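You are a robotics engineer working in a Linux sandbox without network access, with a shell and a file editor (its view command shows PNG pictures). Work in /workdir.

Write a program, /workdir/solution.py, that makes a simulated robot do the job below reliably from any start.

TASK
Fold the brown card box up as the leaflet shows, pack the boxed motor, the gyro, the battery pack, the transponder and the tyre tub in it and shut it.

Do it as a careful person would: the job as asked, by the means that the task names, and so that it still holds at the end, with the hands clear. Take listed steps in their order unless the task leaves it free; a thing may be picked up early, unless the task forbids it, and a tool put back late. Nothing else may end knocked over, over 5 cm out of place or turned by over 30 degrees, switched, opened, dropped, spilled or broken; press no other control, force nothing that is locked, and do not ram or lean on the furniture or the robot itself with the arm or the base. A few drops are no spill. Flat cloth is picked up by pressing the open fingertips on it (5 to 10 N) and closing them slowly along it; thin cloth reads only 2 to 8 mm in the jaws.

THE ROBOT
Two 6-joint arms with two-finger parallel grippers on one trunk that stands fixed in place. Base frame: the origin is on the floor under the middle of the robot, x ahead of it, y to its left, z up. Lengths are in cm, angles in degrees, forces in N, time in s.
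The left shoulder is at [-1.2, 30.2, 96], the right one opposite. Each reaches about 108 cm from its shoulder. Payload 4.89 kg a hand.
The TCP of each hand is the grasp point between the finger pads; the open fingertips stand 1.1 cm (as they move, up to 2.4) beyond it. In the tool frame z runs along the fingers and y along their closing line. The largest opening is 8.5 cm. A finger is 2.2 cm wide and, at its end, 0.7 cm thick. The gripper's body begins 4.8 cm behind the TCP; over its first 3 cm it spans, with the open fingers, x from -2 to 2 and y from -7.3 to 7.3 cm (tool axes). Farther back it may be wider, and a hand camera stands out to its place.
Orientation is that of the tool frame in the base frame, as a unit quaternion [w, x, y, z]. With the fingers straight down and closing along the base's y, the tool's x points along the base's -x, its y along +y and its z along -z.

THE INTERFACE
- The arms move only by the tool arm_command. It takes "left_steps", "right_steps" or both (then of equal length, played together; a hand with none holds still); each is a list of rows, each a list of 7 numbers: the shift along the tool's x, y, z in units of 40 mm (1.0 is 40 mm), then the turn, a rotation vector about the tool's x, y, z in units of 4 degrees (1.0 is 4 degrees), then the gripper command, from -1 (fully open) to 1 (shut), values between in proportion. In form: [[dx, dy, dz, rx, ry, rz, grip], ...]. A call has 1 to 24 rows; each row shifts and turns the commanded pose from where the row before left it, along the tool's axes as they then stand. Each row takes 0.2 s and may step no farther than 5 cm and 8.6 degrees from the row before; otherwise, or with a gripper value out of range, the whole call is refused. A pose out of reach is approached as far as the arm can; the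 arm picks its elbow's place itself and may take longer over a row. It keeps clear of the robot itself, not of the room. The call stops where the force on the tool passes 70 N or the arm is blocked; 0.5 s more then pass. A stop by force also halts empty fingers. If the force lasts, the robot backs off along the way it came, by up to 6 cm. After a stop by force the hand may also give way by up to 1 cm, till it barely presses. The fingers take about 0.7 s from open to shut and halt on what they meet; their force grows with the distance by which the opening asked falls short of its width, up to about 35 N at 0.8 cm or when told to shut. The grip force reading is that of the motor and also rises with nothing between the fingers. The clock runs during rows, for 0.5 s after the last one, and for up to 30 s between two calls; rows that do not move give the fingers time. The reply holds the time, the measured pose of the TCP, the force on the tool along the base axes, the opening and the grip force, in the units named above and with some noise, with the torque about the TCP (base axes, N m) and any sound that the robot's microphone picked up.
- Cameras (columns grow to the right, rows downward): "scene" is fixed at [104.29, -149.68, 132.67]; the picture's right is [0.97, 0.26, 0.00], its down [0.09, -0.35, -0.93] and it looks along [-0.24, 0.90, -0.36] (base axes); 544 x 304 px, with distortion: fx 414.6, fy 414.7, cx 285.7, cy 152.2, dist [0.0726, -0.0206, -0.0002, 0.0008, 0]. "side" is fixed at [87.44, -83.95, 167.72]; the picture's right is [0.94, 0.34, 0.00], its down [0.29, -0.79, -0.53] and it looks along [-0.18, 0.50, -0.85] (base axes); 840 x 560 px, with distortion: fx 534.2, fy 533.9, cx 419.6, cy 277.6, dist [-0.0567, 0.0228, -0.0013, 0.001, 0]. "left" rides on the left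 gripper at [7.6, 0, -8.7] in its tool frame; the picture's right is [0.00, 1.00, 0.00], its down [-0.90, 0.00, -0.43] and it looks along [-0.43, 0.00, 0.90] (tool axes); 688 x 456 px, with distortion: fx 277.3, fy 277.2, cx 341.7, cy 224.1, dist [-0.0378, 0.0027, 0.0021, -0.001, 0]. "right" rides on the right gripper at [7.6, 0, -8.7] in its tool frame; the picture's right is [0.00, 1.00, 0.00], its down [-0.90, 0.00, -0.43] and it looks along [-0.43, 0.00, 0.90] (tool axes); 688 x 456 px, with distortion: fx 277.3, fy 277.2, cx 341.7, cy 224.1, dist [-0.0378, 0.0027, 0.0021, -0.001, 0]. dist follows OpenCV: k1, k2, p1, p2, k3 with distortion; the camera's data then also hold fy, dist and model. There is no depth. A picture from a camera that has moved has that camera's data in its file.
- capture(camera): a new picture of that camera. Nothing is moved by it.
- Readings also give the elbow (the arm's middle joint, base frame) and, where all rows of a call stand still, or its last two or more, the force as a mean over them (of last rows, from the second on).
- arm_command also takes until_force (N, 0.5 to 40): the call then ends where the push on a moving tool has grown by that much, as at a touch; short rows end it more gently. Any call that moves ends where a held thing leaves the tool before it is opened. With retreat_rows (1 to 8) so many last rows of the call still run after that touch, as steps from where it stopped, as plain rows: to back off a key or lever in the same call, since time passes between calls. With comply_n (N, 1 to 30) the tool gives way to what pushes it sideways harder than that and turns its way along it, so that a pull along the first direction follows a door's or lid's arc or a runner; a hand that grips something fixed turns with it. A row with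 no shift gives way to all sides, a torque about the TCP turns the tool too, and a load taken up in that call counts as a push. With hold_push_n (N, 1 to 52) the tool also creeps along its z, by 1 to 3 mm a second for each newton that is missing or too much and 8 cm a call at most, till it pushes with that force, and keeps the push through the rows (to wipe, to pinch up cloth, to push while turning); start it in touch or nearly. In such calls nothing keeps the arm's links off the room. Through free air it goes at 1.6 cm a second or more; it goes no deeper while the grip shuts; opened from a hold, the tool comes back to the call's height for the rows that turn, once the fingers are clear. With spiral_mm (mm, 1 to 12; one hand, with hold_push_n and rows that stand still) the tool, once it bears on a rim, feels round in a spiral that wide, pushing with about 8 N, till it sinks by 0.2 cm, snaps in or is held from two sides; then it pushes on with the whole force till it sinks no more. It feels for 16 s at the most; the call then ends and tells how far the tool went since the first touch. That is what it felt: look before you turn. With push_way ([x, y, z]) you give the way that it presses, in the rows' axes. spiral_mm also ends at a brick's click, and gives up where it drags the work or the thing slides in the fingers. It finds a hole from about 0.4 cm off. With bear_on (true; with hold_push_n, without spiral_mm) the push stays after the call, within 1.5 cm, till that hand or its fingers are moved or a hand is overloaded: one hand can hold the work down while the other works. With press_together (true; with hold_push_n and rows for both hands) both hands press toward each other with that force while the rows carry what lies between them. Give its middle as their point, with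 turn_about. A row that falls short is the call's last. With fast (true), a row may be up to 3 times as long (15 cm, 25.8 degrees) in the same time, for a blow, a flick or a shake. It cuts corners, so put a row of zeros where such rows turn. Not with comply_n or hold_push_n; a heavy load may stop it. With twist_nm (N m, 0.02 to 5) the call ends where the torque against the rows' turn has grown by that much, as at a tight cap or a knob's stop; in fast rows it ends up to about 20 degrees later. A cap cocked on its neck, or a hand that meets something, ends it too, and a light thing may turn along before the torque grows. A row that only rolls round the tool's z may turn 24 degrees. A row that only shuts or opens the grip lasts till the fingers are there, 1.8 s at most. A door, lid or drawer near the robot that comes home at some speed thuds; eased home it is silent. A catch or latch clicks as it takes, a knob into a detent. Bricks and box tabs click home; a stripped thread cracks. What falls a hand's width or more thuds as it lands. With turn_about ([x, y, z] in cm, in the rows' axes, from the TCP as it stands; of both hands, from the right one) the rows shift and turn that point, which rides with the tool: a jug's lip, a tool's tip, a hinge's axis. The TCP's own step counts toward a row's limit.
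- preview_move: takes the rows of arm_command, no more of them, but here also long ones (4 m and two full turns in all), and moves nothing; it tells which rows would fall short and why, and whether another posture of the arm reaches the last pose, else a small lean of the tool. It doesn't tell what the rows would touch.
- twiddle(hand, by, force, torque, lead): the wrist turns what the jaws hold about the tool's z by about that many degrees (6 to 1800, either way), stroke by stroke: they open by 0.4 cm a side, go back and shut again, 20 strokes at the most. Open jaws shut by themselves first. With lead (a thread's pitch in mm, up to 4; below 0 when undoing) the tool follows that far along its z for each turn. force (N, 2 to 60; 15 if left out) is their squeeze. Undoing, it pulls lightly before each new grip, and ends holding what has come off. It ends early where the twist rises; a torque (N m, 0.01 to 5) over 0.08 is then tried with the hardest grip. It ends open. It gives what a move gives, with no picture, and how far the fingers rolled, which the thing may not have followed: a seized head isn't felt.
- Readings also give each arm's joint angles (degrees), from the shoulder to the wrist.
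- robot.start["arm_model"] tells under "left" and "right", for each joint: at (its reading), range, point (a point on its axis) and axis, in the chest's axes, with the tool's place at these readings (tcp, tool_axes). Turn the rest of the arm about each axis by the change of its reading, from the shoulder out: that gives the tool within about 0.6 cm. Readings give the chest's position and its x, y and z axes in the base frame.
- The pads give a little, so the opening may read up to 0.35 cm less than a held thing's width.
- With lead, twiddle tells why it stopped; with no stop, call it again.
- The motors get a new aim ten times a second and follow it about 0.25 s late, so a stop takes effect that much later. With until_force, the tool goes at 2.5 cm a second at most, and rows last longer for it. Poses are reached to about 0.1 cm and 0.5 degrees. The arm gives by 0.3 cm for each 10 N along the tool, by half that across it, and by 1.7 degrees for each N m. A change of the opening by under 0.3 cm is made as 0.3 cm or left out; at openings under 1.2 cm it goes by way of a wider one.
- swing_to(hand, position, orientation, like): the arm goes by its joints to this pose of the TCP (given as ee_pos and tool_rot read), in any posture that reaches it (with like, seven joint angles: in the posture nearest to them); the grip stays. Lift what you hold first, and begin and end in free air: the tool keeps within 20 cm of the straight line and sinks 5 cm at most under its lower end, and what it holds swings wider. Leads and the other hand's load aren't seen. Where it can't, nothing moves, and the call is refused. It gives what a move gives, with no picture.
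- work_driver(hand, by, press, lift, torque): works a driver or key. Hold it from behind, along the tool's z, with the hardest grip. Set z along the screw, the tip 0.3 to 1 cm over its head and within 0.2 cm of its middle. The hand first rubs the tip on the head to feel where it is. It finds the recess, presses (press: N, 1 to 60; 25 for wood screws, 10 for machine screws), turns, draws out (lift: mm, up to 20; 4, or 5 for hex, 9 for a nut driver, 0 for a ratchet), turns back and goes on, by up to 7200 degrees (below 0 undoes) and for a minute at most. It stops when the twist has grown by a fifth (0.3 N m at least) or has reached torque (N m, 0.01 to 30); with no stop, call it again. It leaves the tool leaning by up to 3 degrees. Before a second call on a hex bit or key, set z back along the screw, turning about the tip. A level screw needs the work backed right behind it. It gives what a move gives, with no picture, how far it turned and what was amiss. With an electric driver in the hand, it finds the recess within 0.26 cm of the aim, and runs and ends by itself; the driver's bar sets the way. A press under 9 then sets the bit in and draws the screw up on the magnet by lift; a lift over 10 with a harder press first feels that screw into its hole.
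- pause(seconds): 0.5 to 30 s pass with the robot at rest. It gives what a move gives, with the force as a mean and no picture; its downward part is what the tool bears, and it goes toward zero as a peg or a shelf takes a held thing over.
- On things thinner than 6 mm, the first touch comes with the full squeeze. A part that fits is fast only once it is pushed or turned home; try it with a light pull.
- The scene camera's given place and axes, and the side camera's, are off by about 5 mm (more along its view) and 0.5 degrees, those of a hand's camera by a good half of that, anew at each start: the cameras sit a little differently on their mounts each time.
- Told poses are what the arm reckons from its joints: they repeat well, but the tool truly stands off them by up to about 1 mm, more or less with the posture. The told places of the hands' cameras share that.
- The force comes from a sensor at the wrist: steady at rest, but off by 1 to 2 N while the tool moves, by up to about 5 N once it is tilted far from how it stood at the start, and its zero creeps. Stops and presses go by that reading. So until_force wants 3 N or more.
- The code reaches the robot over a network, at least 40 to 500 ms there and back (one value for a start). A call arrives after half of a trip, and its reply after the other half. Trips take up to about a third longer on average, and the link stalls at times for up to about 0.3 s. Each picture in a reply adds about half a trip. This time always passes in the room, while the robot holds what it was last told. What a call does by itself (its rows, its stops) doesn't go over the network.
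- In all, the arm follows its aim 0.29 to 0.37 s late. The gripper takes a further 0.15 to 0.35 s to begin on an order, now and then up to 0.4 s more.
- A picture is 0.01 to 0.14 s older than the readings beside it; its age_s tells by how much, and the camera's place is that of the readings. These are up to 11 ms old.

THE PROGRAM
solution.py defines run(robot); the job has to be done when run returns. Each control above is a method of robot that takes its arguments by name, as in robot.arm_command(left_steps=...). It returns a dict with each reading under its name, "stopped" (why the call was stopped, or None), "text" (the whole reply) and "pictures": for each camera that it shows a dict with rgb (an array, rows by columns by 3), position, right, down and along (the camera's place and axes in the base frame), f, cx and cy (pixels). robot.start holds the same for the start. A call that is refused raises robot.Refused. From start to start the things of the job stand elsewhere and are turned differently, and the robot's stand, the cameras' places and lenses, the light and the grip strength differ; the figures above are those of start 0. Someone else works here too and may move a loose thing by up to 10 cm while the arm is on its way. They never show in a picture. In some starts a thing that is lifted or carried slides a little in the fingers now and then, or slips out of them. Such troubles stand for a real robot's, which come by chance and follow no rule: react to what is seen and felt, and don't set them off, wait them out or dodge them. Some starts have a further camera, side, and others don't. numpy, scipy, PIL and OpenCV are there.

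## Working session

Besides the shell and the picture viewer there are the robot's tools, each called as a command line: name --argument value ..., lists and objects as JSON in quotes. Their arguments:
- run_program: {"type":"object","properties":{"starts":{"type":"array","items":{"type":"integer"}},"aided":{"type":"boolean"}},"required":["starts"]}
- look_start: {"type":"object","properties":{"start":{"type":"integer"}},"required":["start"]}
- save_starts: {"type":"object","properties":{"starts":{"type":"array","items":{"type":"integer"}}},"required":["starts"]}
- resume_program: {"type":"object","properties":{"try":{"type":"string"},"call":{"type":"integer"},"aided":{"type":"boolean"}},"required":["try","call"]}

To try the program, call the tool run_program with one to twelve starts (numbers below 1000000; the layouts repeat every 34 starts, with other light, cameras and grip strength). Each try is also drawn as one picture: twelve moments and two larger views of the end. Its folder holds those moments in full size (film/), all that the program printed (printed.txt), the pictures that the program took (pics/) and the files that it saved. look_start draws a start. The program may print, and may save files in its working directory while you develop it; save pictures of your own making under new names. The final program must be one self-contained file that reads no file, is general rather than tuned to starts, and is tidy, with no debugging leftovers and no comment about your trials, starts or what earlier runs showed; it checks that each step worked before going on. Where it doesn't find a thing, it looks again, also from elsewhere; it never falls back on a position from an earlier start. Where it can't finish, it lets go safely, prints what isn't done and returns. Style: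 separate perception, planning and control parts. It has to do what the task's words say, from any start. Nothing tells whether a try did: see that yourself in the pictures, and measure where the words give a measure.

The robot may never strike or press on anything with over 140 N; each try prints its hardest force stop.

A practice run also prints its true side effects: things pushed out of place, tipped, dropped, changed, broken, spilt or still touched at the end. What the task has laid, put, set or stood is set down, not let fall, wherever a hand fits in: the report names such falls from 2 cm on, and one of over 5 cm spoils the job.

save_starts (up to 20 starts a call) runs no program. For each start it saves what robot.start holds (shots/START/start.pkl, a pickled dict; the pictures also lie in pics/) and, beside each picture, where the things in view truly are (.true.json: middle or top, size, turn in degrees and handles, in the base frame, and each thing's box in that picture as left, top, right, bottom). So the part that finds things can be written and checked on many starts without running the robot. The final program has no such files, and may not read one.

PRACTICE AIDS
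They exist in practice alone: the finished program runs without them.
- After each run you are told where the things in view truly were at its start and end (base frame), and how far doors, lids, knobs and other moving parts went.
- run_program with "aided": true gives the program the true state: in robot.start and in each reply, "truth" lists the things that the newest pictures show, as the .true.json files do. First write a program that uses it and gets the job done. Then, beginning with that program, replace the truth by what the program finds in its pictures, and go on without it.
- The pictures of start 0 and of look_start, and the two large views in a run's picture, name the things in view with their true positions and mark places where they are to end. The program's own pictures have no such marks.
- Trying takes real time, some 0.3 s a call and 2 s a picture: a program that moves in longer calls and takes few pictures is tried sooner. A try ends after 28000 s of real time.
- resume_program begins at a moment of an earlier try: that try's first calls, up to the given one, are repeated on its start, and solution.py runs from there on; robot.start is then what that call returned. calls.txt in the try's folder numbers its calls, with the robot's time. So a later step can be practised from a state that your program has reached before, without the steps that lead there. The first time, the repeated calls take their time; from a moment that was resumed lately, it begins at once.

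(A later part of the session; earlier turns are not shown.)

```bash
cd /workdir; cat src/e_strokes.py
```

```text
# ======================================================================================
# Planning: the strokes that fold the card, in the box's frame
# ======================================================================================

RAMP = 6.0
ROW_TIME, SETTING_TIME = 0.2, 2.6
FREE_HEIGHT = 10.0


def dwell(point, seconds=0.8):
    """The hand stays at the point till the fingers have followed, or a crease has taken its set."""
    return [point] * round(seconds / ROW_TIME)


class Crease:
    """The upright plane across a crease, with coordinates (out from the crease, up from the table)."""

    def __init__(self, name, length):
        self.origin, self.outward, self.length = PANELS[name].hinge * (1, 1, 0), PANELS[name].outward, length

    def face(self, angle, radius):
        """The point of the panel's outer face at this radius."""
        return np.array([radius * cos(angle) + CREASE_HEIGHT * sin(angle),
                         CREASE_HEIGHT * (1 - cos(angle)) + radius * sin(angle)])

    def pad(self, point, lean=RAMP, width=OPEN, finger=1):
        """The end of the outer (1) or inner (-1) finger's pad at a point, with the hand leaning outward."""
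        return fingertip_at(self.origin + point[0] * self.outward + point[1] * Z,
                            -Z * cos(lean) - self.outward * sin(lean), self.outward, width, finger)

    def shut_fingers(self, point, lean):
        """The middle of the shut fingers' end at a point, with their flat side toward the crease."""
        return fingertip_at(self.origin + point[0] * self.outward + point[1] * Z,
                            -Z * cos(lean) - self.outward * sin(lean), np.cross(self.outward, Z), 0.0)

    def lift(self, bite=0.4, to=52.0):
        """The pad, pressed on the edge that lies on the table, takes it up by friction; then it leaves the edge."""
        angles = np.linspace(0, to, 9)[1:]
        return ([self.pad(self.face(angle, self.length - depth)) for angle, depth in zip(angles, [bite] + [0.5] * 7)],
                [self.pad(self.face(angle, self.length + 0.9)) for angle in (to - 10, to / 2)])

    def behind(self, angle, lean=RAMP, width=OPEN, ahead=0.2, overlap=1.4):
        """The pad lies behind the raised panel: at first on its edge, then with its end on the face."""
        if angle >= 90 - lean:
            return self.pad(self.face(angle, self.length - overlap), lean, width)
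        point = self.face(angle, self.length) - overlap * np.array([sin(lean), cos(lean)]) - (ahead, 0)
        return self.pad((point[0], max(point[1], 0.25 + 0.8 * sin(lean))), lean, width)

    def push_over(self, to):
        """The pad pushes the raised panel over and lets it spring back."""
        def behind(angle):
            return self.behind(angle, width=np.interp(angle, (90, 120), (OPEN, 4.0)))

        over = [behind(angle) for angle in np.linspace(10, to, int(to / 8))]
        back = [behind(angle) for angle in np.linspace(to, 60, 6)[1:]]
        clear = self.pad(self.face(55, self.length + 1.0))
        return [self.behind(10, ahead=-0.8), *over, *dwell(over[-1], SETTING_TIME), *back, clear, clear.shifted(6 * Z)]


def ear_stroke(side, end, to=163.0):
    """One finger backs the side while the other sweeps the ear round and pinches it to the side."""
    sign, way = SIDES[side], ENDS[end]
    reach, height = 3.8, 3.2
    apex = np.array([sign * (SIDE_X + 0.25), way * EAR_Y, height])

    def jaws(angle, off=0.0, wider=0.0):
        half = (180 - angle) / 2
        inside = -sign * X * sin(half) - way * Y * cos(half)
        depth = reach * cos(half) - PAD_HALF_WIDTH - CREASE_HEIGHT * sin(half) - off
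        return fingertip_at(apex + depth * inside, -Z, np.cross(Z, inside),
                            min(OPEN, 2 * reach * sin(half) + CARD * cos(half) + wider))

    start = jaws(0, off=3.4)
    sweep = [jaws(angle) for angle in np.linspace(0, to, 17)]
    back = [jaws(angle) for angle in (135, 110)] + [jaws(90, off=0.6, wider=2.5)]
    rise = (FREE_HEIGHT - height) * Z
    return [start.shifted(rise), start, *sweep, *dwell(sweep[-1], SETTING_TIME), *back, back[-1].shifted(rise)]


FRONT_CREASE = Crease("front", TOP_Y - WALL_Y + CREASE_HEIGHT)


def roll_over_stroke(start=10.0):
    """One finger stands the front wall up, and the other turns the inner wall down over the ears."""
    wall = TOP_Y - WALL_Y

    def jaws(roll):
        outer = FRONT_CREASE.face(90, wall - np.interp(roll, (90, 160), (1.2, 4.1)))
        crease = (CREASE_HEIGHT + wall) * Y[:2] + (INNER_Y - TOP_Y) * heading(90 + min(roll, 90))[:2]
        inner = crease + FRONT_CREASE.face(90 + roll, np.interp(roll, (110, 150), (3.7, 4.25))) - (0, CREASE_HEIGHT)
        span = inner - outer
        return FRONT_CREASE.pad(outer, bearing((-span[0], span[1])), np.linalg.norm(span))

    stand_up = [FRONT_CREASE.behind(angle, np.interp(angle, (40, 88), (30, 48)), overlap=1.2)
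                for angle in np.linspace(start, 88, 10)]
    return [FRONT_CREASE.behind(start, 30, ahead=-2.0), *stand_up, *(jaws(roll) for roll in (55, *range(70, 151, 10)))]


def pinch_stroke():
    """The pads reach down to the floor and draw the inner wall's edge along it till its tabs stand over their slots."""
    return [point for out, height, lean, width in (
        (0.25, 1.5, 0, 3.6), (0.25, 0.35, 0, 3.6), (0.15, 0.35, 0, 2.6), (0.2, 0.5, 4, 2.0),
        (0.3, 0.8, 7, 1.1), (0.3, 1.0, 4, 0.0), (0.2, 1.05, 0, 0.0))
        for point in dwell(FRONT_CREASE.pad((out, height), lean, width))]


BACK_CREASE = Crease("back", FLAP_Y - WALL_Y + CREASE_HEIGHT)


def lid_point(back, lid, radius):
    """The point of the lid's outer face at this radius from its crease, in the plane of the back crease."""
    return (LID_Y - WALL_Y) * heading(back)[:2] + BACK_CREASE.face(back + lid, radius)


def on_lid(back, lid, radius, off=0.0, lean=50.0):
    """The open hand leans back, with the end of its upper finger on the lid."""
    angle = back + lid
    off += FINGER_THICKNESS * max(0.0, sin(angle + lean))
    return BACK_CREASE.pad(lid_point(back, lid, radius) + off * heading(angle - 90)[:2], lean,
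                           np.interp(angle, (16, 70), (0.0, OPEN)), finger=-1)


def astride_lid(lid):
    """One finger backs the upright back wall while the other bears on the lid."""
    behind = BACK_CREASE.face(90, WALL_HEIGHT - 1.1)
    radii = np.linspace(6, 9, 31)
    spans = np.array([lid_point(90, lid, radius) - behind for radius in radii])
    span = [np.interp(OPEN, np.linalg.norm(spans, axis=1), part) for part in spans.T]
    return BACK_CREASE.pad(behind, bearing((-span[0], span[1])))


def lower_lid_stroke(to=55.0):
    start = on_lid(12, 2, 12.8, off=1.0)
    rise = [on_lid(back, 4, 12.6) for back in np.linspace(16, 86, 8)]
    over = [on_lid(90, lid, radius) for lid, radius in ((10, 11.0), (20, 9.2), (30, 7.7), (38, 7.6))]
    return [start.shifted(5 * Y + 9 * Z), start.shifted(3 * Y + Z), start, *rise, *over, astride_lid(46), astride_lid(to)]


def flap_point(back, lid, flap, radius):
    """The point of the flap's outer face at this radius from its crease, in the plane of the back crease."""
    return ((LID_Y - WALL_Y) * heading(back) + (FLAP_Y - LID_Y) * heading(back + lid))[:2] + BACK_CREASE.face(
        back + lid + flap, radius)


def lid_lift_stroke(flap, to=55.0):
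    """The fingers take the lid by its flap and lift it, a little taut, so that the back crease gives."""
    def holding(angle, width=0.0):
        slope = angle + flap - 0.2 * angle
        tip = (FLAP_Y - WALL_Y + min(0.12, angle / 30)) * heading(angle) + 1.8 * heading(slope)
        return fingertip_at(BACK_CREASE.origin + tip[0] * Y + (tip[1] + CREASE_HEIGHT) * Z,
                            -Y * cos(slope) - Z * sin(slope), Y, width)

    rest = sprung_back(to)
    return [holding(0, 4.0).drawn_back(5.0).shifted(4 * Z), holding(0, 4.0).drawn_back(4.0), holding(0, 4.0),
            *dwell(holding(0)), *(holding(angle) for angle in np.linspace(0, to, 8)), holding((to + rest) / 2),
            holding(rest), *dwell(holding(rest, 4.0)), holding(rest, 4.0).drawn_back(6.0)]


def on_flap(lid, flap, radius, lean=15.0, off=0.0):
    """The shut fingers, leaning forward, with their inner edge on the flap's outer face."""
    edge = flap_point(90, lid, flap, radius) + off * heading(lid + flap)[:2]
    return FRONT_CREASE.shut_fingers(np.array([-2 * WALL_Y - edge[0], edge[1]]) + PAD_HALF_WIDTH * heading(-lean)[:2], lean)


def on_front_wall(lean):
    return FRONT_CREASE.shut_fingers((0.1, 5.5), lean)


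def tuck_strokes(lean):
    """The paths of the hand that lowers the lid and, in step, of that which leaves the front wall to tuck the flap in."""
    hold = on_front_wall(lean)
    ready, tucked = on_flap(66, 42, 3.3, lean, off=0.7), on_flap(77, 100, 2.1, lean)
    waiting, away = ready.shifted(-3 * Y), tucked.shifted(3 * Z - 5 * Y)
    shares = np.linspace(0.25, 1, 4)
    pairs = [(55, hold), (55, hold.shifted(0.6 * Z)), (55, hold.shifted(Z - 5 * Y)), (55, waiting), (60, waiting),
             (67, waiting), (67, ready)]
    pairs += [(67, on_flap(66, flap, radius, lean)) for flap, radius in zip(np.linspace(53, 103, 6), np.linspace(3.3, 2.8, 6))]
    pairs += [(67 + 12 * share, on_flap(66 + 11 * share, 103 - 3 * share, 2.8 - 0.7 * share, lean)) for share in shares]
    pairs += [(79 + 6 * share, tucked.shifted(-2 * share ** 2 * Y)) for share in shares]
    pairs += [(lid, away) for lid in (85, 88, 94, 94)]
    lid_path = [astride_lid(lid) for lid, _ in pairs] + [astride_lid(92).shifted(0.6 * Y + up * Z) for up in (0.6, 6)]
    return lid_path, [point for _, point in pairs] + [away] * 2


@dataclass(eq=False)
class Step:
    """A step of the leaflet: one hand holds a panel down while the other folds another with the stroke.

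    passes are folds that the card goes through on the way, result those at which it should come to rest, and
    outcomes all at which it may. With a crease, the panel is first lifted off the table by its edge, under a
    push of press. pinch is a stroke that follows till the tabs lock, and again the step to take after a half success.
    """
    title: str
    panel: str
    stroke: list
    passes: list
    result: dict
    outcomes: list = None
    tolerance: float = 13.0
    held: str = "floor"
    crease: Crease = None
    press: float = 9.0
    wide: float = 0.8
    pace: float = 0.6
    pinch: list = ()
    again: "Step" = None

    def __post_init__(self):
        self.outcomes = self.outcomes or [{self.panel: angle} for angle in range(-34 if "ear" in self.panel else 0, 114, 2)]

    @cached_property
    def path(self):
        if not self.crease:
            return [*self.stroke, *self.pinch]
        return [*(self.crease.pad((self.crease.length + self.wide, height)) for height in (FREE_HEIGHT, 0.7)),
                *itertools.chain(*self.crease.lift()), *self.stroke, *self.pinch]

    def is_done(self, folds):
        return all(abs(folds[name] - angle) < self.tolerance for name, angle in self.result.items() if name in folds)


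def edge_fold(title, name, length, to, result, **options):
    crease = Crease(name, length)
    passes = [{name: angle} for angle in (0, 90, min(to, 155))]
    return Step(title, name, crease.push_over(to), passes, result, crease=crease, **options)


def side_step(side):
    def folds(angle):
        return {side: angle, **{f"{side} {end} ear": np.interp(angle, (66, 80), (0, -29)) for end in ENDS}}

    return edge_fold(f"fold the {side} side up", side, SIDE_EDGE - SIDE_X, 166, folds(84),
                     outcomes=[folds(angle) for angle in range(0, 100, 2)])


def ear_step(side, end):
    ear = f"{side} {end} ear"
    passes = [{side: 88, ear: angle} for angle in (0, 90, 130, 163)]
    return Step(f"turn the {ear} in", ear, ear_stroke(side, end), passes, {ear: 93}, pace=0.5)


def locking_step():
    def folds(*rows):
        return [dict(zip(("front", "top", "inner"), row)) for row in rows]

    locked, = folds((90, 83, 96))
    outcomes = folds(*((front, top, 0) for front in range(0, 90, 11) for top in (15, 48, 81)),
                     *((87, 97, inner) for inner in (10, 25, 40, 55)), (25, 40, 70), (50, 70, 55))
    again = roll_over_stroke(35)
    step = Step("roll the front wall over the ears", "front", [again[0].shifted(FREE_HEIGHT * Z), *again],
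                folds((50, 81, 0), (90, 80, 4), (90, 90, 50)), {**locked, **dict.fromkeys(SIDES, 90)},
                [locked, *outcomes], pace=0.5, pinch=pinch_stroke())
    return replace(step, stroke=roll_over_stroke(), crease=FRONT_CREASE, press=10.0, wide=3.0, again=step)


FOLDING = [
    *(side_step(side) for side in SIDES),
    *(ear_step(side, end) for end in ENDS for side in SIDES),
    edge_fold("crease the top of the front wall", "top", INNER_END - TOP_Y, 156, {"top": 81}, press=6.0),
    locking_step(),
    *(edge_fold(f"fold the {side} wing up", f"{side} wing", WING_EDGE - WING_X, 178, {f"{side} wing": 95}, held="lid")
      for side in SIDES),
    edge_fold("fold the flap up", "flap", FLAP_END - FLAP_Y, 108, {"flap": 55}, held="lid"),
]
RAISING = Step("raise the lid", "back", lid_lift_stroke(55), [{"back": angle} for angle in (0, 30, 55)], {"back": 16},
               tolerance=7.0, held="top", pace=1.2)
SHUT = {"back": 90, "lid": 92, "flap": 88}
SHUTTING = Step("shut the box", "back", lower_lid_stroke(), [], SHUT,
                [SHUT, *({"back": back, "lid": lid, "flap": 55} for back in range(14, 91, 15) for lid in range(0, 81, 10))],
                tolerance=8.0, pace=0.8)
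CLOSING = [RAISING, SHUTTING]
WALL_LEANS = (25, 15, 35)
HOLD_SPOTS = {"floor": list(itertools.product((-5, 0, 5), (-3.5, 0, 3.5))),
              "lid": list(itertools.product((-4, 0, 4), (16, 19, 22)))}
```

```bash
cd /workdir; cat src/f_planning.py src/f_planning_places.py
```

```text
# ======================================================================================
# Planning: which hand does what, and how it gets there
# ======================================================================================

ENOUGH_ROOM = 2.5
LEAST_ROOM = 0.6
HOLD_APPROACH = 9.0
ARM_GAP = 1.0


@dataclass
class Sweep:
    """A path of one arm with the space that it takes."""
    hand: str
    path: list
    balls: tuple
    room: float


def sweep_of(room, hand, path, step=2.5, angle=12.0):
    """The sweep of a path, or None if the arm cannot follow it."""
    fine = refined(path, step, angle)
    joints = joints_for(hand, [point.place for point in fine])
    if np.isnan(joints).any() or (len(fine) > 1 and np.abs(np.diff(joints, axis=0)).max() > 60):
        return None
    balls = arm_balls(hand, joints, [point.width for point in fine])
    return Sweep(hand, path, balls, room.clearance(balls).min())


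def balls_at(hand, points):
    return arm_balls(hand, joints_for(hand, [point.place for point in points], slack=8.0),
                     [point.width for point in points])


def joined(*groups):
    """Several groups of balls as one posture."""
    return (np.concatenate([centres.reshape(-1, 3) for centres, _ in groups])[None],
            np.concatenate([np.tile(radii, len(centres)) for centres, radii in groups]))


def thinned(balls, spacing=2.0):
    """The postures that differ from the last kept one by more than spacing."""
    centres, radii = balls
    kept = [centres[0]]
    for posture in centres[1:]:
        if all(np.abs(posture - earlier).max() > spacing for earlier in kept):
            kept.append(posture)
    return np.array(kept), radii + spacing / 4


def flat_holds(spots):
    """Shut fingers that stand on the spots of a flat panel and lean every way, with their costs."""
    leans = [(0, way) for way in (0, 45)] + list(itertools.product((18, 32, 45), range(0, 360, 30)))
    for spot, (lean, way), roll in itertools.product(spots, leans, (0, 90, 180, 270)):
        along = -Z * cos(lean) - heading(way) * sin(lean)
        corner = (FINGER_THICKNESS if roll % 180 else PAD_HALF_WIDTH) * sin(lean)
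        yield (lean / (56 if roll % 180 else 90) + 0.04 * np.hypot(*(spot - np.mean(spots, 0))),
               fingertip_at(np.array([*spot, CARD + corner]), along, turn(along, roll) @ heading(way + 90), 0.0))


def wall_holds():
    """Shut fingers that bear on the top of the front wall, with their costs."""
    for rank, lean in enumerate(WALL_LEANS):
        yield from ((0.3 * rank, point) for point in (on_front_wall(lean), on_front_wall(lean).rolled()))


@cache
def holds_on(panel):
    """The costs and the poses of all holds on a panel."""
    costs, points = zip(*(flat_holds(HOLD_SPOTS[panel]) if panel in HOLD_SPOTS else wall_holds()))
    return np.array(costs), np.array([point.place for point in points])


def hold_room(room, hand, places, blocks, work):
    """The clearance of each holding pose, on the card and above it, from all that is about."""
    least = np.full(len(places), -np.inf)
    raised = places.copy()
    raised[:, 2, 3] += HOLD_APPROACH
    low, high = joints_for(hand, places), joints_for(hand, raised)
    fine = np.flatnonzero(np.abs(low - high).max(1) < 40)
    if len(fine):
        balls = arm_balls(hand, low[fine], 0.0)
        least[fine] = np.minimum.reduce([room.clearance(balls), room.clearance(arm_balls(hand, high[fine], 0.0)),
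                                         block_clearance(balls, blocks) + 1.0])
        fine = fine[least[fine] > LEAST_ROOM]
    if len(fine):
        least[fine] = np.minimum(least[fine], ball_clearance(arm_balls(hand, low[fine], 0.0), thinned(work.balls)))
    return least


def placed(path, place, rolled=False):
    return [(point.rolled() if rolled else point).moved(place) for point in path]


@dataclass
class Teamwork:
    """The hand that works a step, which way round it does, and where the other holds; all in the box's frame.

    together holds the paths, by hand, on which both go on afterwards, if any; balls are the space that they take.
    """
    hand: str
    rolled: bool
    hold: Waypoint
    balls: tuple
    together: dict = None


def plan_fold(room, box, step):
    """Shares a fold out between the hands, or None."""
    works = [(sweep_of(room, hand, placed(step.path, box.place, rolled)), rolled) for hand in HANDS for rolled in (False, True)]
    works = sorted((pair for pair in works if pair[0] and pair[0].room > LEAST_ROOM), key=lambda pair: -pair[0].room)
    blocks = [block for folds in step.passes for block in box.folded(folds).blocks(without=(step.held,))]
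    costs, places = holds_on(step.held)
    best = (-np.inf, None)
    on_table = room.inside((box.place @ places)[:, :3] @ (0, 0, tip_length(0.0), 1)) > 2.4
    for work, rolled in works:
        least = hold_room(room, other(work.hand), box.place @ places, blocks, work)
        scores = np.where(on_table & (least > LEAST_ROOM), 2 * np.minimum(least, min(work.room, ENOUGH_ROOM)) - costs, -np.inf)
        if scores.max() > best[0]:
            hold = Waypoint(places[scores.argmax()], 0.0)
            taken = joined(work.balls, balls_at(other(work.hand), [hold.moved(box.place)]))
            best = (scores.max(), Teamwork(work.hand, rolled, hold, taken))
    return best[1]


def plan_shutting(room, box):
    """Shares the shutting out between the hands, or None."""
    best = (LEAST_ROOM, None)
    for rank, lean in enumerate(WALL_LEANS):
        lid_path, flap_path = tuck_strokes(lean)
        hold = flap_path[0]
        lid_path, flap_path = refined_together([[SHUTTING.path[0], *SHUTTING.path, *lid_path],
                                                [hold.shifted(HOLD_APPROACH * Z), *[hold] * len(SHUTTING.path), *flap_path]], 3, 12)
        for hand, rolled, turned in itertools.product(HANDS, (False, True), (False, True)):
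            first = sweep_of(room, hand, placed(lid_path, box.place, rolled), 9, 30)
            second = first and sweep_of(room, other(hand), placed(flap_path, box.place, turned), 9, 30)
            if second:
                apart = min(ball_clearance((one[None], first.balls[1]), (two[None], second.balls[1]))[0]
                            for one, two in zip(first.balls[0], second.balls[0]))
                score = min(first.room, second.room, apart, ENOUGH_ROOM) - 0.3 * rank
                if score > best[0]:
                    paths = [placed(path, np.eye(4), way) for path, way in zip(tuck_strokes(lean), (rolled, turned))]
                    best = (score, Teamwork(hand, rolled, paths[1][0], joined(first.balls, second.balls),
                                            dict(zip((hand, other(hand)), paths))))
    return best[1]


def plan_step(room, box, step):
    return plan_shutting(room, box) if step is SHUTTING else plan_fold(room, box, step)


def plan_travel(room, hand, start, goal, blocks, other_balls=None):
    """A path through free air from one waypoint to another, or None."""
    ends = joints_for(hand, [start.place, goal.place], slack=8.0)
    if np.isnan(ends).any():
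        return None
    widths, blocks = (start.width, goal.width), [*blocks, room.slab()]

    def free_room(joints):
        least = np.inf
        for width in set(widths):
            balls = arm_balls(hand, joints, width)
            least = np.minimum(least, np.minimum(room.clearance(balls), block_clearance(balls, blocks)))
            if other_balls:
                least = np.minimum(least, ball_clearance(balls, other_balls) - ARM_GAP)
        return least

    def leg(first, last):
        return np.linspace(first, last, 2 + int((np.abs(last - first) * (1, 1, 1, 0.5, 0.5, 0.3)).max() / 1.5))

    at_ends = free_room(ends) - 0.15

    def is_free(joints):
        away = np.abs(joints[:, None] - ends).max(2)
        return (free_room(joints) >= np.minimum(ENOUGH_ROOM, (at_ends + 0.04 * away).min(1))).all()

    def routes():
        yield []
        for rise in (6, 12, 20, 30):
            tops = joints_for(hand, [shifted(point.place, rise * Z) for point in (start, goal)])
            yield from ([tops[0]], [tops[1]], list(tops))
        random = np.random.default_rng(0)
        for spread in np.repeat((12, 25, 40), 60):
            detours = ends + (0, -spread / 2, 0, 0, 0, 0) + random.normal(size=(2, 6)) * spread * (1, 0.7, 0.7, 1, 0.7, 1)
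            detours = np.clip(detours, JOINT_LOW + 3, JOINT_HIGH - 8)
            yield from ([detours.mean(0)], list(detours))

    for between in routes():
        stops = [ends[0], *between, ends[1]]
        if np.isnan(stops).any() or (between and free_room(np.array(between)).min() < ENOUGH_ROOM):
            continue
        joints = np.concatenate([leg(first, last) for first, last in zip(stops, stops[1:])])
        places = arm_chain(hand, joints)[-1]
        if not np.isnan(joints_for(hand, places, slack=8.0)).any() and is_free(joints):
            path = [start]
            for place in places[:-1]:
                length, turned = gap(path[-1].place, place)
                if length > 2.4 or turned > 4.5:
                    path.append(Waypoint(place, goal.width))
            return path[1:] + [goal]
    return None


def rest_places(room, hand, start, work):
    """Poses for a hand that is not needed, clear of the other's work, the best first."""
    joints = np.array([(swivel, lift, elbow, lift + elbow, 90, 0) for swivel in range(-70, 60, 10) for lift, elbow in (
        (-25, 120), (-15, 105), (0, 90), (-25, 105), (-35, 125), (-30, 95), (-15, 80), (-40, 110))], float)
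    balls, places = arm_balls(hand, joints, OPEN), arm_chain(hand, joints)[-1]
    least = np.minimum(3 * room.clearance(balls), ball_clearance(balls, thinned(work, 4.0)) - ARM_GAP)
    order = np.argsort(np.linalg.norm(places[:, :3, 3] - start.place[:3, 3], axis=1) / 8 - np.minimum(least, 15))
    return [Waypoint(places[index], start.width) for index in order if least[index] > ENOUGH_ROOM][:6]


def view_places(room, hand, start, target, distance, blocks, wide=None, unlike=()):
    """Poses from which the hand's camera sees the target past its fingers, with their costs, the best first.

    wide is the direction that the long side of the picture should have, if any; unlike holds poses to keep away from.
    """
    leans = [(0, 0), *itertools.product((15, 30, 45, 58), range(0, 360, 30))]
    places, costs = [], []
    for (lean, way), roll in itertools.product(leans, range(0, 360, 30)):
        sight = -Z * cos(lean) - heading(way) * sin(lean)
        rotation = frame(sight, heading(roll)) @ turn(Y, CLEAR_SIGHT)
        places.append(pose(target - distance * sight - rotation @ CAMERA_PLACE, rotation))
        costs.append(lean / 20 + (0 if wide is None else 4 * (1 - np.dot(wide, rotation[:, 1]) ** 2)))
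    joints = joints_for(hand, places, slack=-4.0)
    fine = np.flatnonzero(np.isfinite(joints[:, 0]))
    if not len(fine):
        return []
    balls = arm_balls(hand, joints[fine], OPEN)
    fine = fine[np.minimum(room.clearance(balls), block_clearance(balls, blocks)) > 2 * ENOUGH_ROOM]
    views = [(costs[index] + gap(start.place, places[index])[1] / 150
              + sum(max(0.0, 100 - gap(place, places[index])[1]) / 25
                    + 15 * max(0.0, place[:3, 2] @ places[index][:3, 2] - cos(45)) for place in unlike),
              Waypoint(places[index], start.width)) for index in fine]
    return sorted(views, key=lambda view: view[0])


def sight_balls(view, target):
    """Balls that cover what a camera at this pose needs free to see the target."""
    eye = carry(view.place, CAMERA_PLACE)
    return np.linspace(eye, target, 6)[None], np.linspace(4, 14, 6)
# ======================================================================================
# Planning: where the box and the parts go
# ======================================================================================

PART_REACH = 3.0
SLOTS = [(-0.8, 3.4), (4.2, 3.4), (-0.8, -2.4), (4.2, -2.4)]
ROUND_SLOT = (-5.4, 0.3)
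STOWAGE = ((-8.3, -5.6), (8.3, 6.9))


def clear_of_fixtures(room, box, places):
    """For each place, how far the card would keep from the leaflet and the wall."""
    rim = box.at(np.eye(4)).rim()[::2]
    return block_clearance((rim @ np.swapaxes(places[:, :3, :3], 1, 2) + places[:, None, :3, 3], 0.0), room.fixtures())


def lies_safely(room, places):
    """For each place, whether the box's floor and lid would lie well on the table."""
    return np.min([room.inside(places[:, :3] @ (0, y, 0, 1)) for y in (-WALL_Y, LID_Y, (LID_Y + FLAP_Y) / 2)], 0) > 4.0


def ease_of(room, places, path):
    """For each place of the box, how much room and joint travel the better hand has left along the path."""
    keys = path[::max(1, len(path) // 9)] + path[-1:]
    best = np.full(len(places), -np.inf)
    for hand, rolled in itertools.product(HANDS, (False, True)):
        poses = places[:, None] @ np.array([point.place for point in placed(keys, np.eye(4), rolled)])
        joints = joints_for(hand, poses.reshape(-1, 4, 4)).reshape(len(places), len(keys), 6)
        fine = np.flatnonzero(np.isfinite(joints).all((1, 2)) & (np.ptp(joints[..., 5], axis=1) < 200) & (best < 5))
        if len(fine):
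            balls = arm_balls(hand, joints[fine].reshape(-1, 6), np.tile([point.width for point in keys], len(fine)))
            travel = np.minimum(joints[fine] - JOINT_LOW, JOINT_HIGH - joints[fine]).min((1, 2))
            best[fine] = np.maximum(best[fine], np.minimum(room.clearance(balls).reshape(len(fine), -1).min(1), travel / 4))
    return best


def plan_steps(room, box, steps, hitches):
    """The space that the hands take for all the steps, or None if one of them cannot be done here.

    hitches counts how often each step could not be done at other places; the likeliest to fail are tried first.
    """
    boxes = dict(zip(steps, itertools.accumulate(steps, lambda before, step: before.folded(step.result), initial=box)))
    taken = []
    for step in sorted(steps, key=lambda step: -hitches[step]):
        team = plan_step(room, boxes[step], step)
        if team is None:
            hitches[step] += 1
            return None
        taken.append(team.balls)
    return joined(*taken)


def plan_place(room, box, steps):
    """A place for the box with room for the steps, not far from where it is, and the space that they take; or None."""
    facing = bearing(box.place[:3, 0]) - bearing(room.table[:3, 0])
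    grid = np.array(list(itertools.product(np.arange(14.0, 84, 2), np.arange(6.0, 28, 1.5), facing + np.arange(-65, 66, 5))))
    places = np.array([box.place, *(moved_on_table(room.table, change) for change in grid)])
    costs = np.r_[-1.0, (np.linalg.norm(places[1:, :3, 3] - box.place[:3, 3], axis=1) + np.abs(grid[:, 2] - facing) / 2) / 25]
    places, costs = (column[lies_safely(room, places)] for column in (places, costs))
    ease = np.minimum(clear_of_fixtures(room, box, places), 5.0)
    for path in [step.path for step in steps[::-1]] + (list(tuck_strokes(WALL_LEANS[0])) if SHUTTING in steps else []):
        places, costs, ease = (column[ease > LEAST_ROOM + 0.4] for column in (places, costs, ease))
        ease = np.minimum(ease, ease_of(room, places, path))
    tried, hitches = [], Counter()
    for place in (places[index] for index in np.argsort(costs - ease) if ease[index] > LEAST_ROOM + 0.4):
        if len(tried) < 50 and all(max(np.divide(gap(place, earlier), (3, 7))) > 1 for earlier in tried):
            tried.append(place)
            taken = plan_steps(room, box.at(place), steps, hitches)
            if taken:
                return place, taken
    return None


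def finger_turn(start, end):
    """Card that is slid by pressing on it lags behind the fingers, so they turn farther than it should."""
    return np.clip(2.2 * turn_between(start, end)[2], -50, 50)


def plan_route(room, box, goal):
    """Places along which the box slides to the goal, drawn away from the leaflet on the way if need be.

    Card that is slid by pressing on it turns only while it moves, so it goes to and fro if the way is short.
    """
    along, back = room.table[:3, :2].T
    missing = abs(finger_turn(box.place, goal)) / 1.5 - gap(box.place, goal)[0]
    strokes = 0 if box.is_locked else int(max(0.0, missing) / 10 + 0.8)
    shares = np.linspace(0, 1, 4 * max(strokes, 2) + 1)
    sway = np.copysign(3.0, (goal - box.place)[:3, 3] @ along) * sin(360 * strokes * shares)
    routes = [np.array([shifted(blend(box.place, goal, share), aside * along - detour * sin(180 * share ** 0.6) * back)
                        for share, aside in zip(shares, sway)]) for detour in (0, 3, 6)]
    return max(routes, key=lambda route: min(clear_of_fixtures(room, box, route[1:]).min(), 1.0)
               - 9 * (not lies_safely(room, route[1:]).all()))


def slide_paths(box, route):
    """Paths of a hand that takes the box along the route: by its front wall, or else by pressing on its floor."""
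    if box.is_locked:
        grip = FRONT_CREASE.pad((0.15, 2.8), 0, 1.0).opened(3.0)
        return [[(grip.rolled() if rolled else grip).moved(place) for place in route] for rolled in (False, True)]
    angles = np.linspace(-0.5, 0.5, len(route)) * finger_turn(route[0], route[-1])
    return [[fingertip_at(place[:3, 3] + CARD * Z, -Z, turn(Z, start + angle) @ box.place[:3, 0], OPEN)
             for place, angle in zip(route, angles)] for start in range(0, 360, 180 if box.folds else 45)]


def plan_slide(room, box, route):
    """The sweep of the hand that slides the box, from above its start to above its end, or None."""
    sweeps = [sweep_of(room, hand, [path[0].shifted(HOLD_APPROACH * Z), *path, path[-1].shifted(HOLD_APPROACH * Z)])
              for path in slide_paths(box, route) for hand in HANDS]
    return max((sweep for sweep in sweeps if sweep and sweep.room > LEAST_ROOM), key=lambda sweep: sweep.room, default=None)


def card_balls(box, places):
    """Balls that cover the card at these places."""
    dots = box.at(np.eye(4)).dots()
    return np.array([carry(place, dots) for place in places]), np.full(len(dots), 1.5)


def room_around(points, taken):
    """How far a part at each of the points would keep from the space taken."""
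    points, (centres, radii) = np.reshape(points, (-1, 1, 3)) + Z, joined(taken)
    low = centres[0, :, 2] - radii < points[..., 2].max() + 8
    return ball_clearance((points, np.array([PART_REACH])), (centres[:, low], radii[low]))


def parking_places(room, start, near, taken, others):
    """Free places on the table, with their costs, not far from the point near; a hand can take a part there from above."""
    spots = carry(room.table, list(itertools.product(np.arange(5.0, 96, 2), np.arange(5.0, 46, 2), [0])))
    free = np.minimum(room_around(spots, taken), block_clearance((spots[:, None], PART_REACH), room.fixtures()))
    for place in others:
        free = np.minimum(free, np.linalg.norm(spots - place[:3, 3], axis=1) - 2 * PART_REACH)
    upright = np.array([pose(spot) for spot in spots])
    ease = np.min([ease_of(room, upright, [fingertip_at(up * Z, -Z, closing, 5.0) for up in (0.5, 9)]) for closing in (X, Y)], 0)
    costs = np.linalg.norm(spots - near, axis=1) / 25 - np.minimum(free, 5.0) - 0.3 * np.minimum(ease, 3.0)
    picked = []
    for index in np.argsort(costs):
        if free[index] > 1.5 and ease[index] > LEAST_ROOM and len(picked) < 12 and all(
                np.linalg.norm(spots[index] - spots[earlier]) > 4 for earlier in picked):
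            picked.append(index)
    return [(costs[index] + abs(angle) / 200, pose(spots[index], turn(Z, angle) @ start[:3, :3]))
            for index in picked for angle in range(-135, 181, 45)]


def stowage_room(part, place):
    """How far a part at this place in the box's frame keeps from where the wings and the flap come down."""
    points = carry(place, part.waist)[:, :2]
    return min((points - STOWAGE[0]).min(), (STOWAGE[1] - points).min())


def slot_places(room, box, part, leeway):
    """Places in the box for a part, with their costs, within leeway of the slots that leave room for all."""
    slots, others = np.array([ROUND_SLOT] if part.is_round else SLOTS), box.at(np.eye(4)).load_blocks()
    spots = [*slots, *itertools.product(np.arange(-6.2, 6.3, 0.4), np.arange(-3.9, 5.2, 0.6))]
    choices = []
    for spot, angle in itertools.product(spots, (90,) if part.is_round else (90, 0)):
        place, off = pose((*spot, CARD), turn(Z, angle)), np.linalg.norm(slots - spot, axis=1).min() + 2 * (angle == 0)
        free = min(stowage_room(part, place) + 0.2, block_clearance((carry(place, part.waist)[None], 0.0), others)[0])
        if off < leeway and free > 0.45 and room.inside(carry(box.place, place[:3, 3])) > 0.5:
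            choices.append((off - 3 * min(free, 0.8), place))
    picked = []
    for cost, place in sorted(choices, key=lambda choice: choice[0]):
        if len(picked) < 14 and all(max(np.divide(gap(place, earlier), (1.5, 45))) > 1 for _, earlier in picked):
            picked.append((cost, place))
    return [(cost, box.place @ place @ pose(np.zeros(3), turn(Z, angle)))
            for cost, place in picked for angle in range(0, 360, 30 if part.is_round else 180)]


def grasp_on(part, angle, lean, depth=np.inf):
    """The fingers close along angle, and reach no farther than depth beyond the part's near end."""
    closing, ahead = heading(angle), np.copysign(1, lean) * heading(angle + 90)
    half_length = part.size[0 if abs(sin(angle)) > 0.7 else 1] / 2
    reach, lean = min(0.8 * abs(sin(lean)), depth - half_length), abs(lean)
    sides = part.waist[part.waist @ ahead < reach + 2.6] @ closing
    tip = reach * ahead + (sides.min() + sides.max()) / 2 * closing + (0.75 + 0.8 * sin(lean)) * Z
    return fingertip_at(tip, ahead * sin(lean) - Z * cos(lean), closing, np.ptp(sides))


def grasps_on(part, rough=False):
    """The ways to hold a part, in its frame, with their costs; rough ones reach farther, but may turn it."""
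    angles = range(0, 360, 30 if part.is_round else 90)
    grasps = [(abs(lean) / 30, grasp_on(part, angle, lean)) for angle in angles for lean in (0, 15, -15, 30, -30, 44, -44, 56, -56)]
    for angle, twist, lean, depth in itertools.product(angles, (0, 12, -12, 24, -24), (44, -44, 56, -56), (2.0, 1.3)):
        if rough and not (part.is_round and (twist or depth < 2)):
            grasps.append((5 - depth + abs(twist) / 12 + abs(lean) / 30, grasp_on(part, angle + twist, lean, depth)))
    return [(cost + (grasp.width > part.size[1] + 1), grasp) for cost, grasp in grasps]


@dataclass
class Transfer:
    """A hand's grasp on a part, in the part's frame, and how it takes the part from start to goal."""
    part: Part
    hand: str
    grasp: Waypoint
    spare: float
    start: np.ndarray
    goal: np.ndarray
    height: float = 0.0

    def approach(self):
        around = self.grasp.moved(self.start).opened(self.grasp.width + self.spare)
        return [around.drawn_back(4.0).shifted(5 * Z), around.drawn_back(1.0).shifted(2.5 * Z), around]

    def carriage(self):
        ends = [self.grasp.moved(place) for place in (self.start, self.goal)]
        return [ends[0], *(end.shifted(self.height * Z) for end in ends), ends[1]]

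    def retreat(self):
        loose = self.grasp.moved(self.goal).opened(self.grasp.width + 0.9)
        return [loose, loose.shifted(HOLD_APPROACH * Z)]


def plan_transfers(room, part, start, goals, blocks, rough=False):
    """Yields ways to take the part from start to one of the goals, which come with costs; the cheapest first."""
    def is_clear(hand, path):
        sweep = sweep_of(room, hand, path, 2.0)
        return sweep and sweep.room > LEAST_ROOM and block_clearance(sweep.balls, blocks).min() > -0.3

    def passes_over(transfer):
        corners = carry(np.linalg.inv(transfer.grasp.place), part.corners)
        high = np.array([carry(point.place, corners) for point in refined(transfer.carriage()[1:3], 1.0, 12)])
        return block_clearance((high, 0.0), blocks + room.fixtures()).min() > 1.8

    choices = []
    for hand, (cost, grasp) in itertools.product(HANDS, grasps_on(part, rough) if goals else []):
        takes = (Transfer(part, hand, grasp, spare, start, start) for spare in (2.6, 1.4))
        take = next((take for take in takes if is_clear(hand, take.approach())), None)
        if take:
            ends = joints_for(hand, [goal @ grasp.place for _, goal in goals])
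            choices += [(cost - take.spare / 2 + more + gap(start, goal)[1] / 300, replace(take, goal=goal))
                        for (more, goal), end in zip(goals, ends) if np.isfinite(end).all()]
    for _, transfer in sorted(choices, key=lambda choice: choice[0])[:1500]:
        if is_clear(transfer.hand, transfer.retreat()):
            lifts = (replace(transfer, height=height) for height in (5.0, 8.5, 13.0, 18.0))
            yield from itertools.islice((lift for lift in lifts if passes_over(lift) and is_clear(lift.hand, lift.carriage())), 1)


def plan_fetchings(room, part, start, stops, goals, blocks):
    """Yields ways to take the part to one of the stops, from which it can then be taken on to one of the goals."""
    leads_on = {}
    for transfer in plan_transfers(room, part, start, stops if goals else [], blocks, rough=True):
        stop = transfer.goal[:3, 3 if part.is_round else slice(4)].tobytes()
        if stop not in leads_on:
            leads_on[stop] = next(plan_transfers(room, part, transfer.goal, goals, blocks), None)
        if leads_on[stop]:
            yield transfer
```

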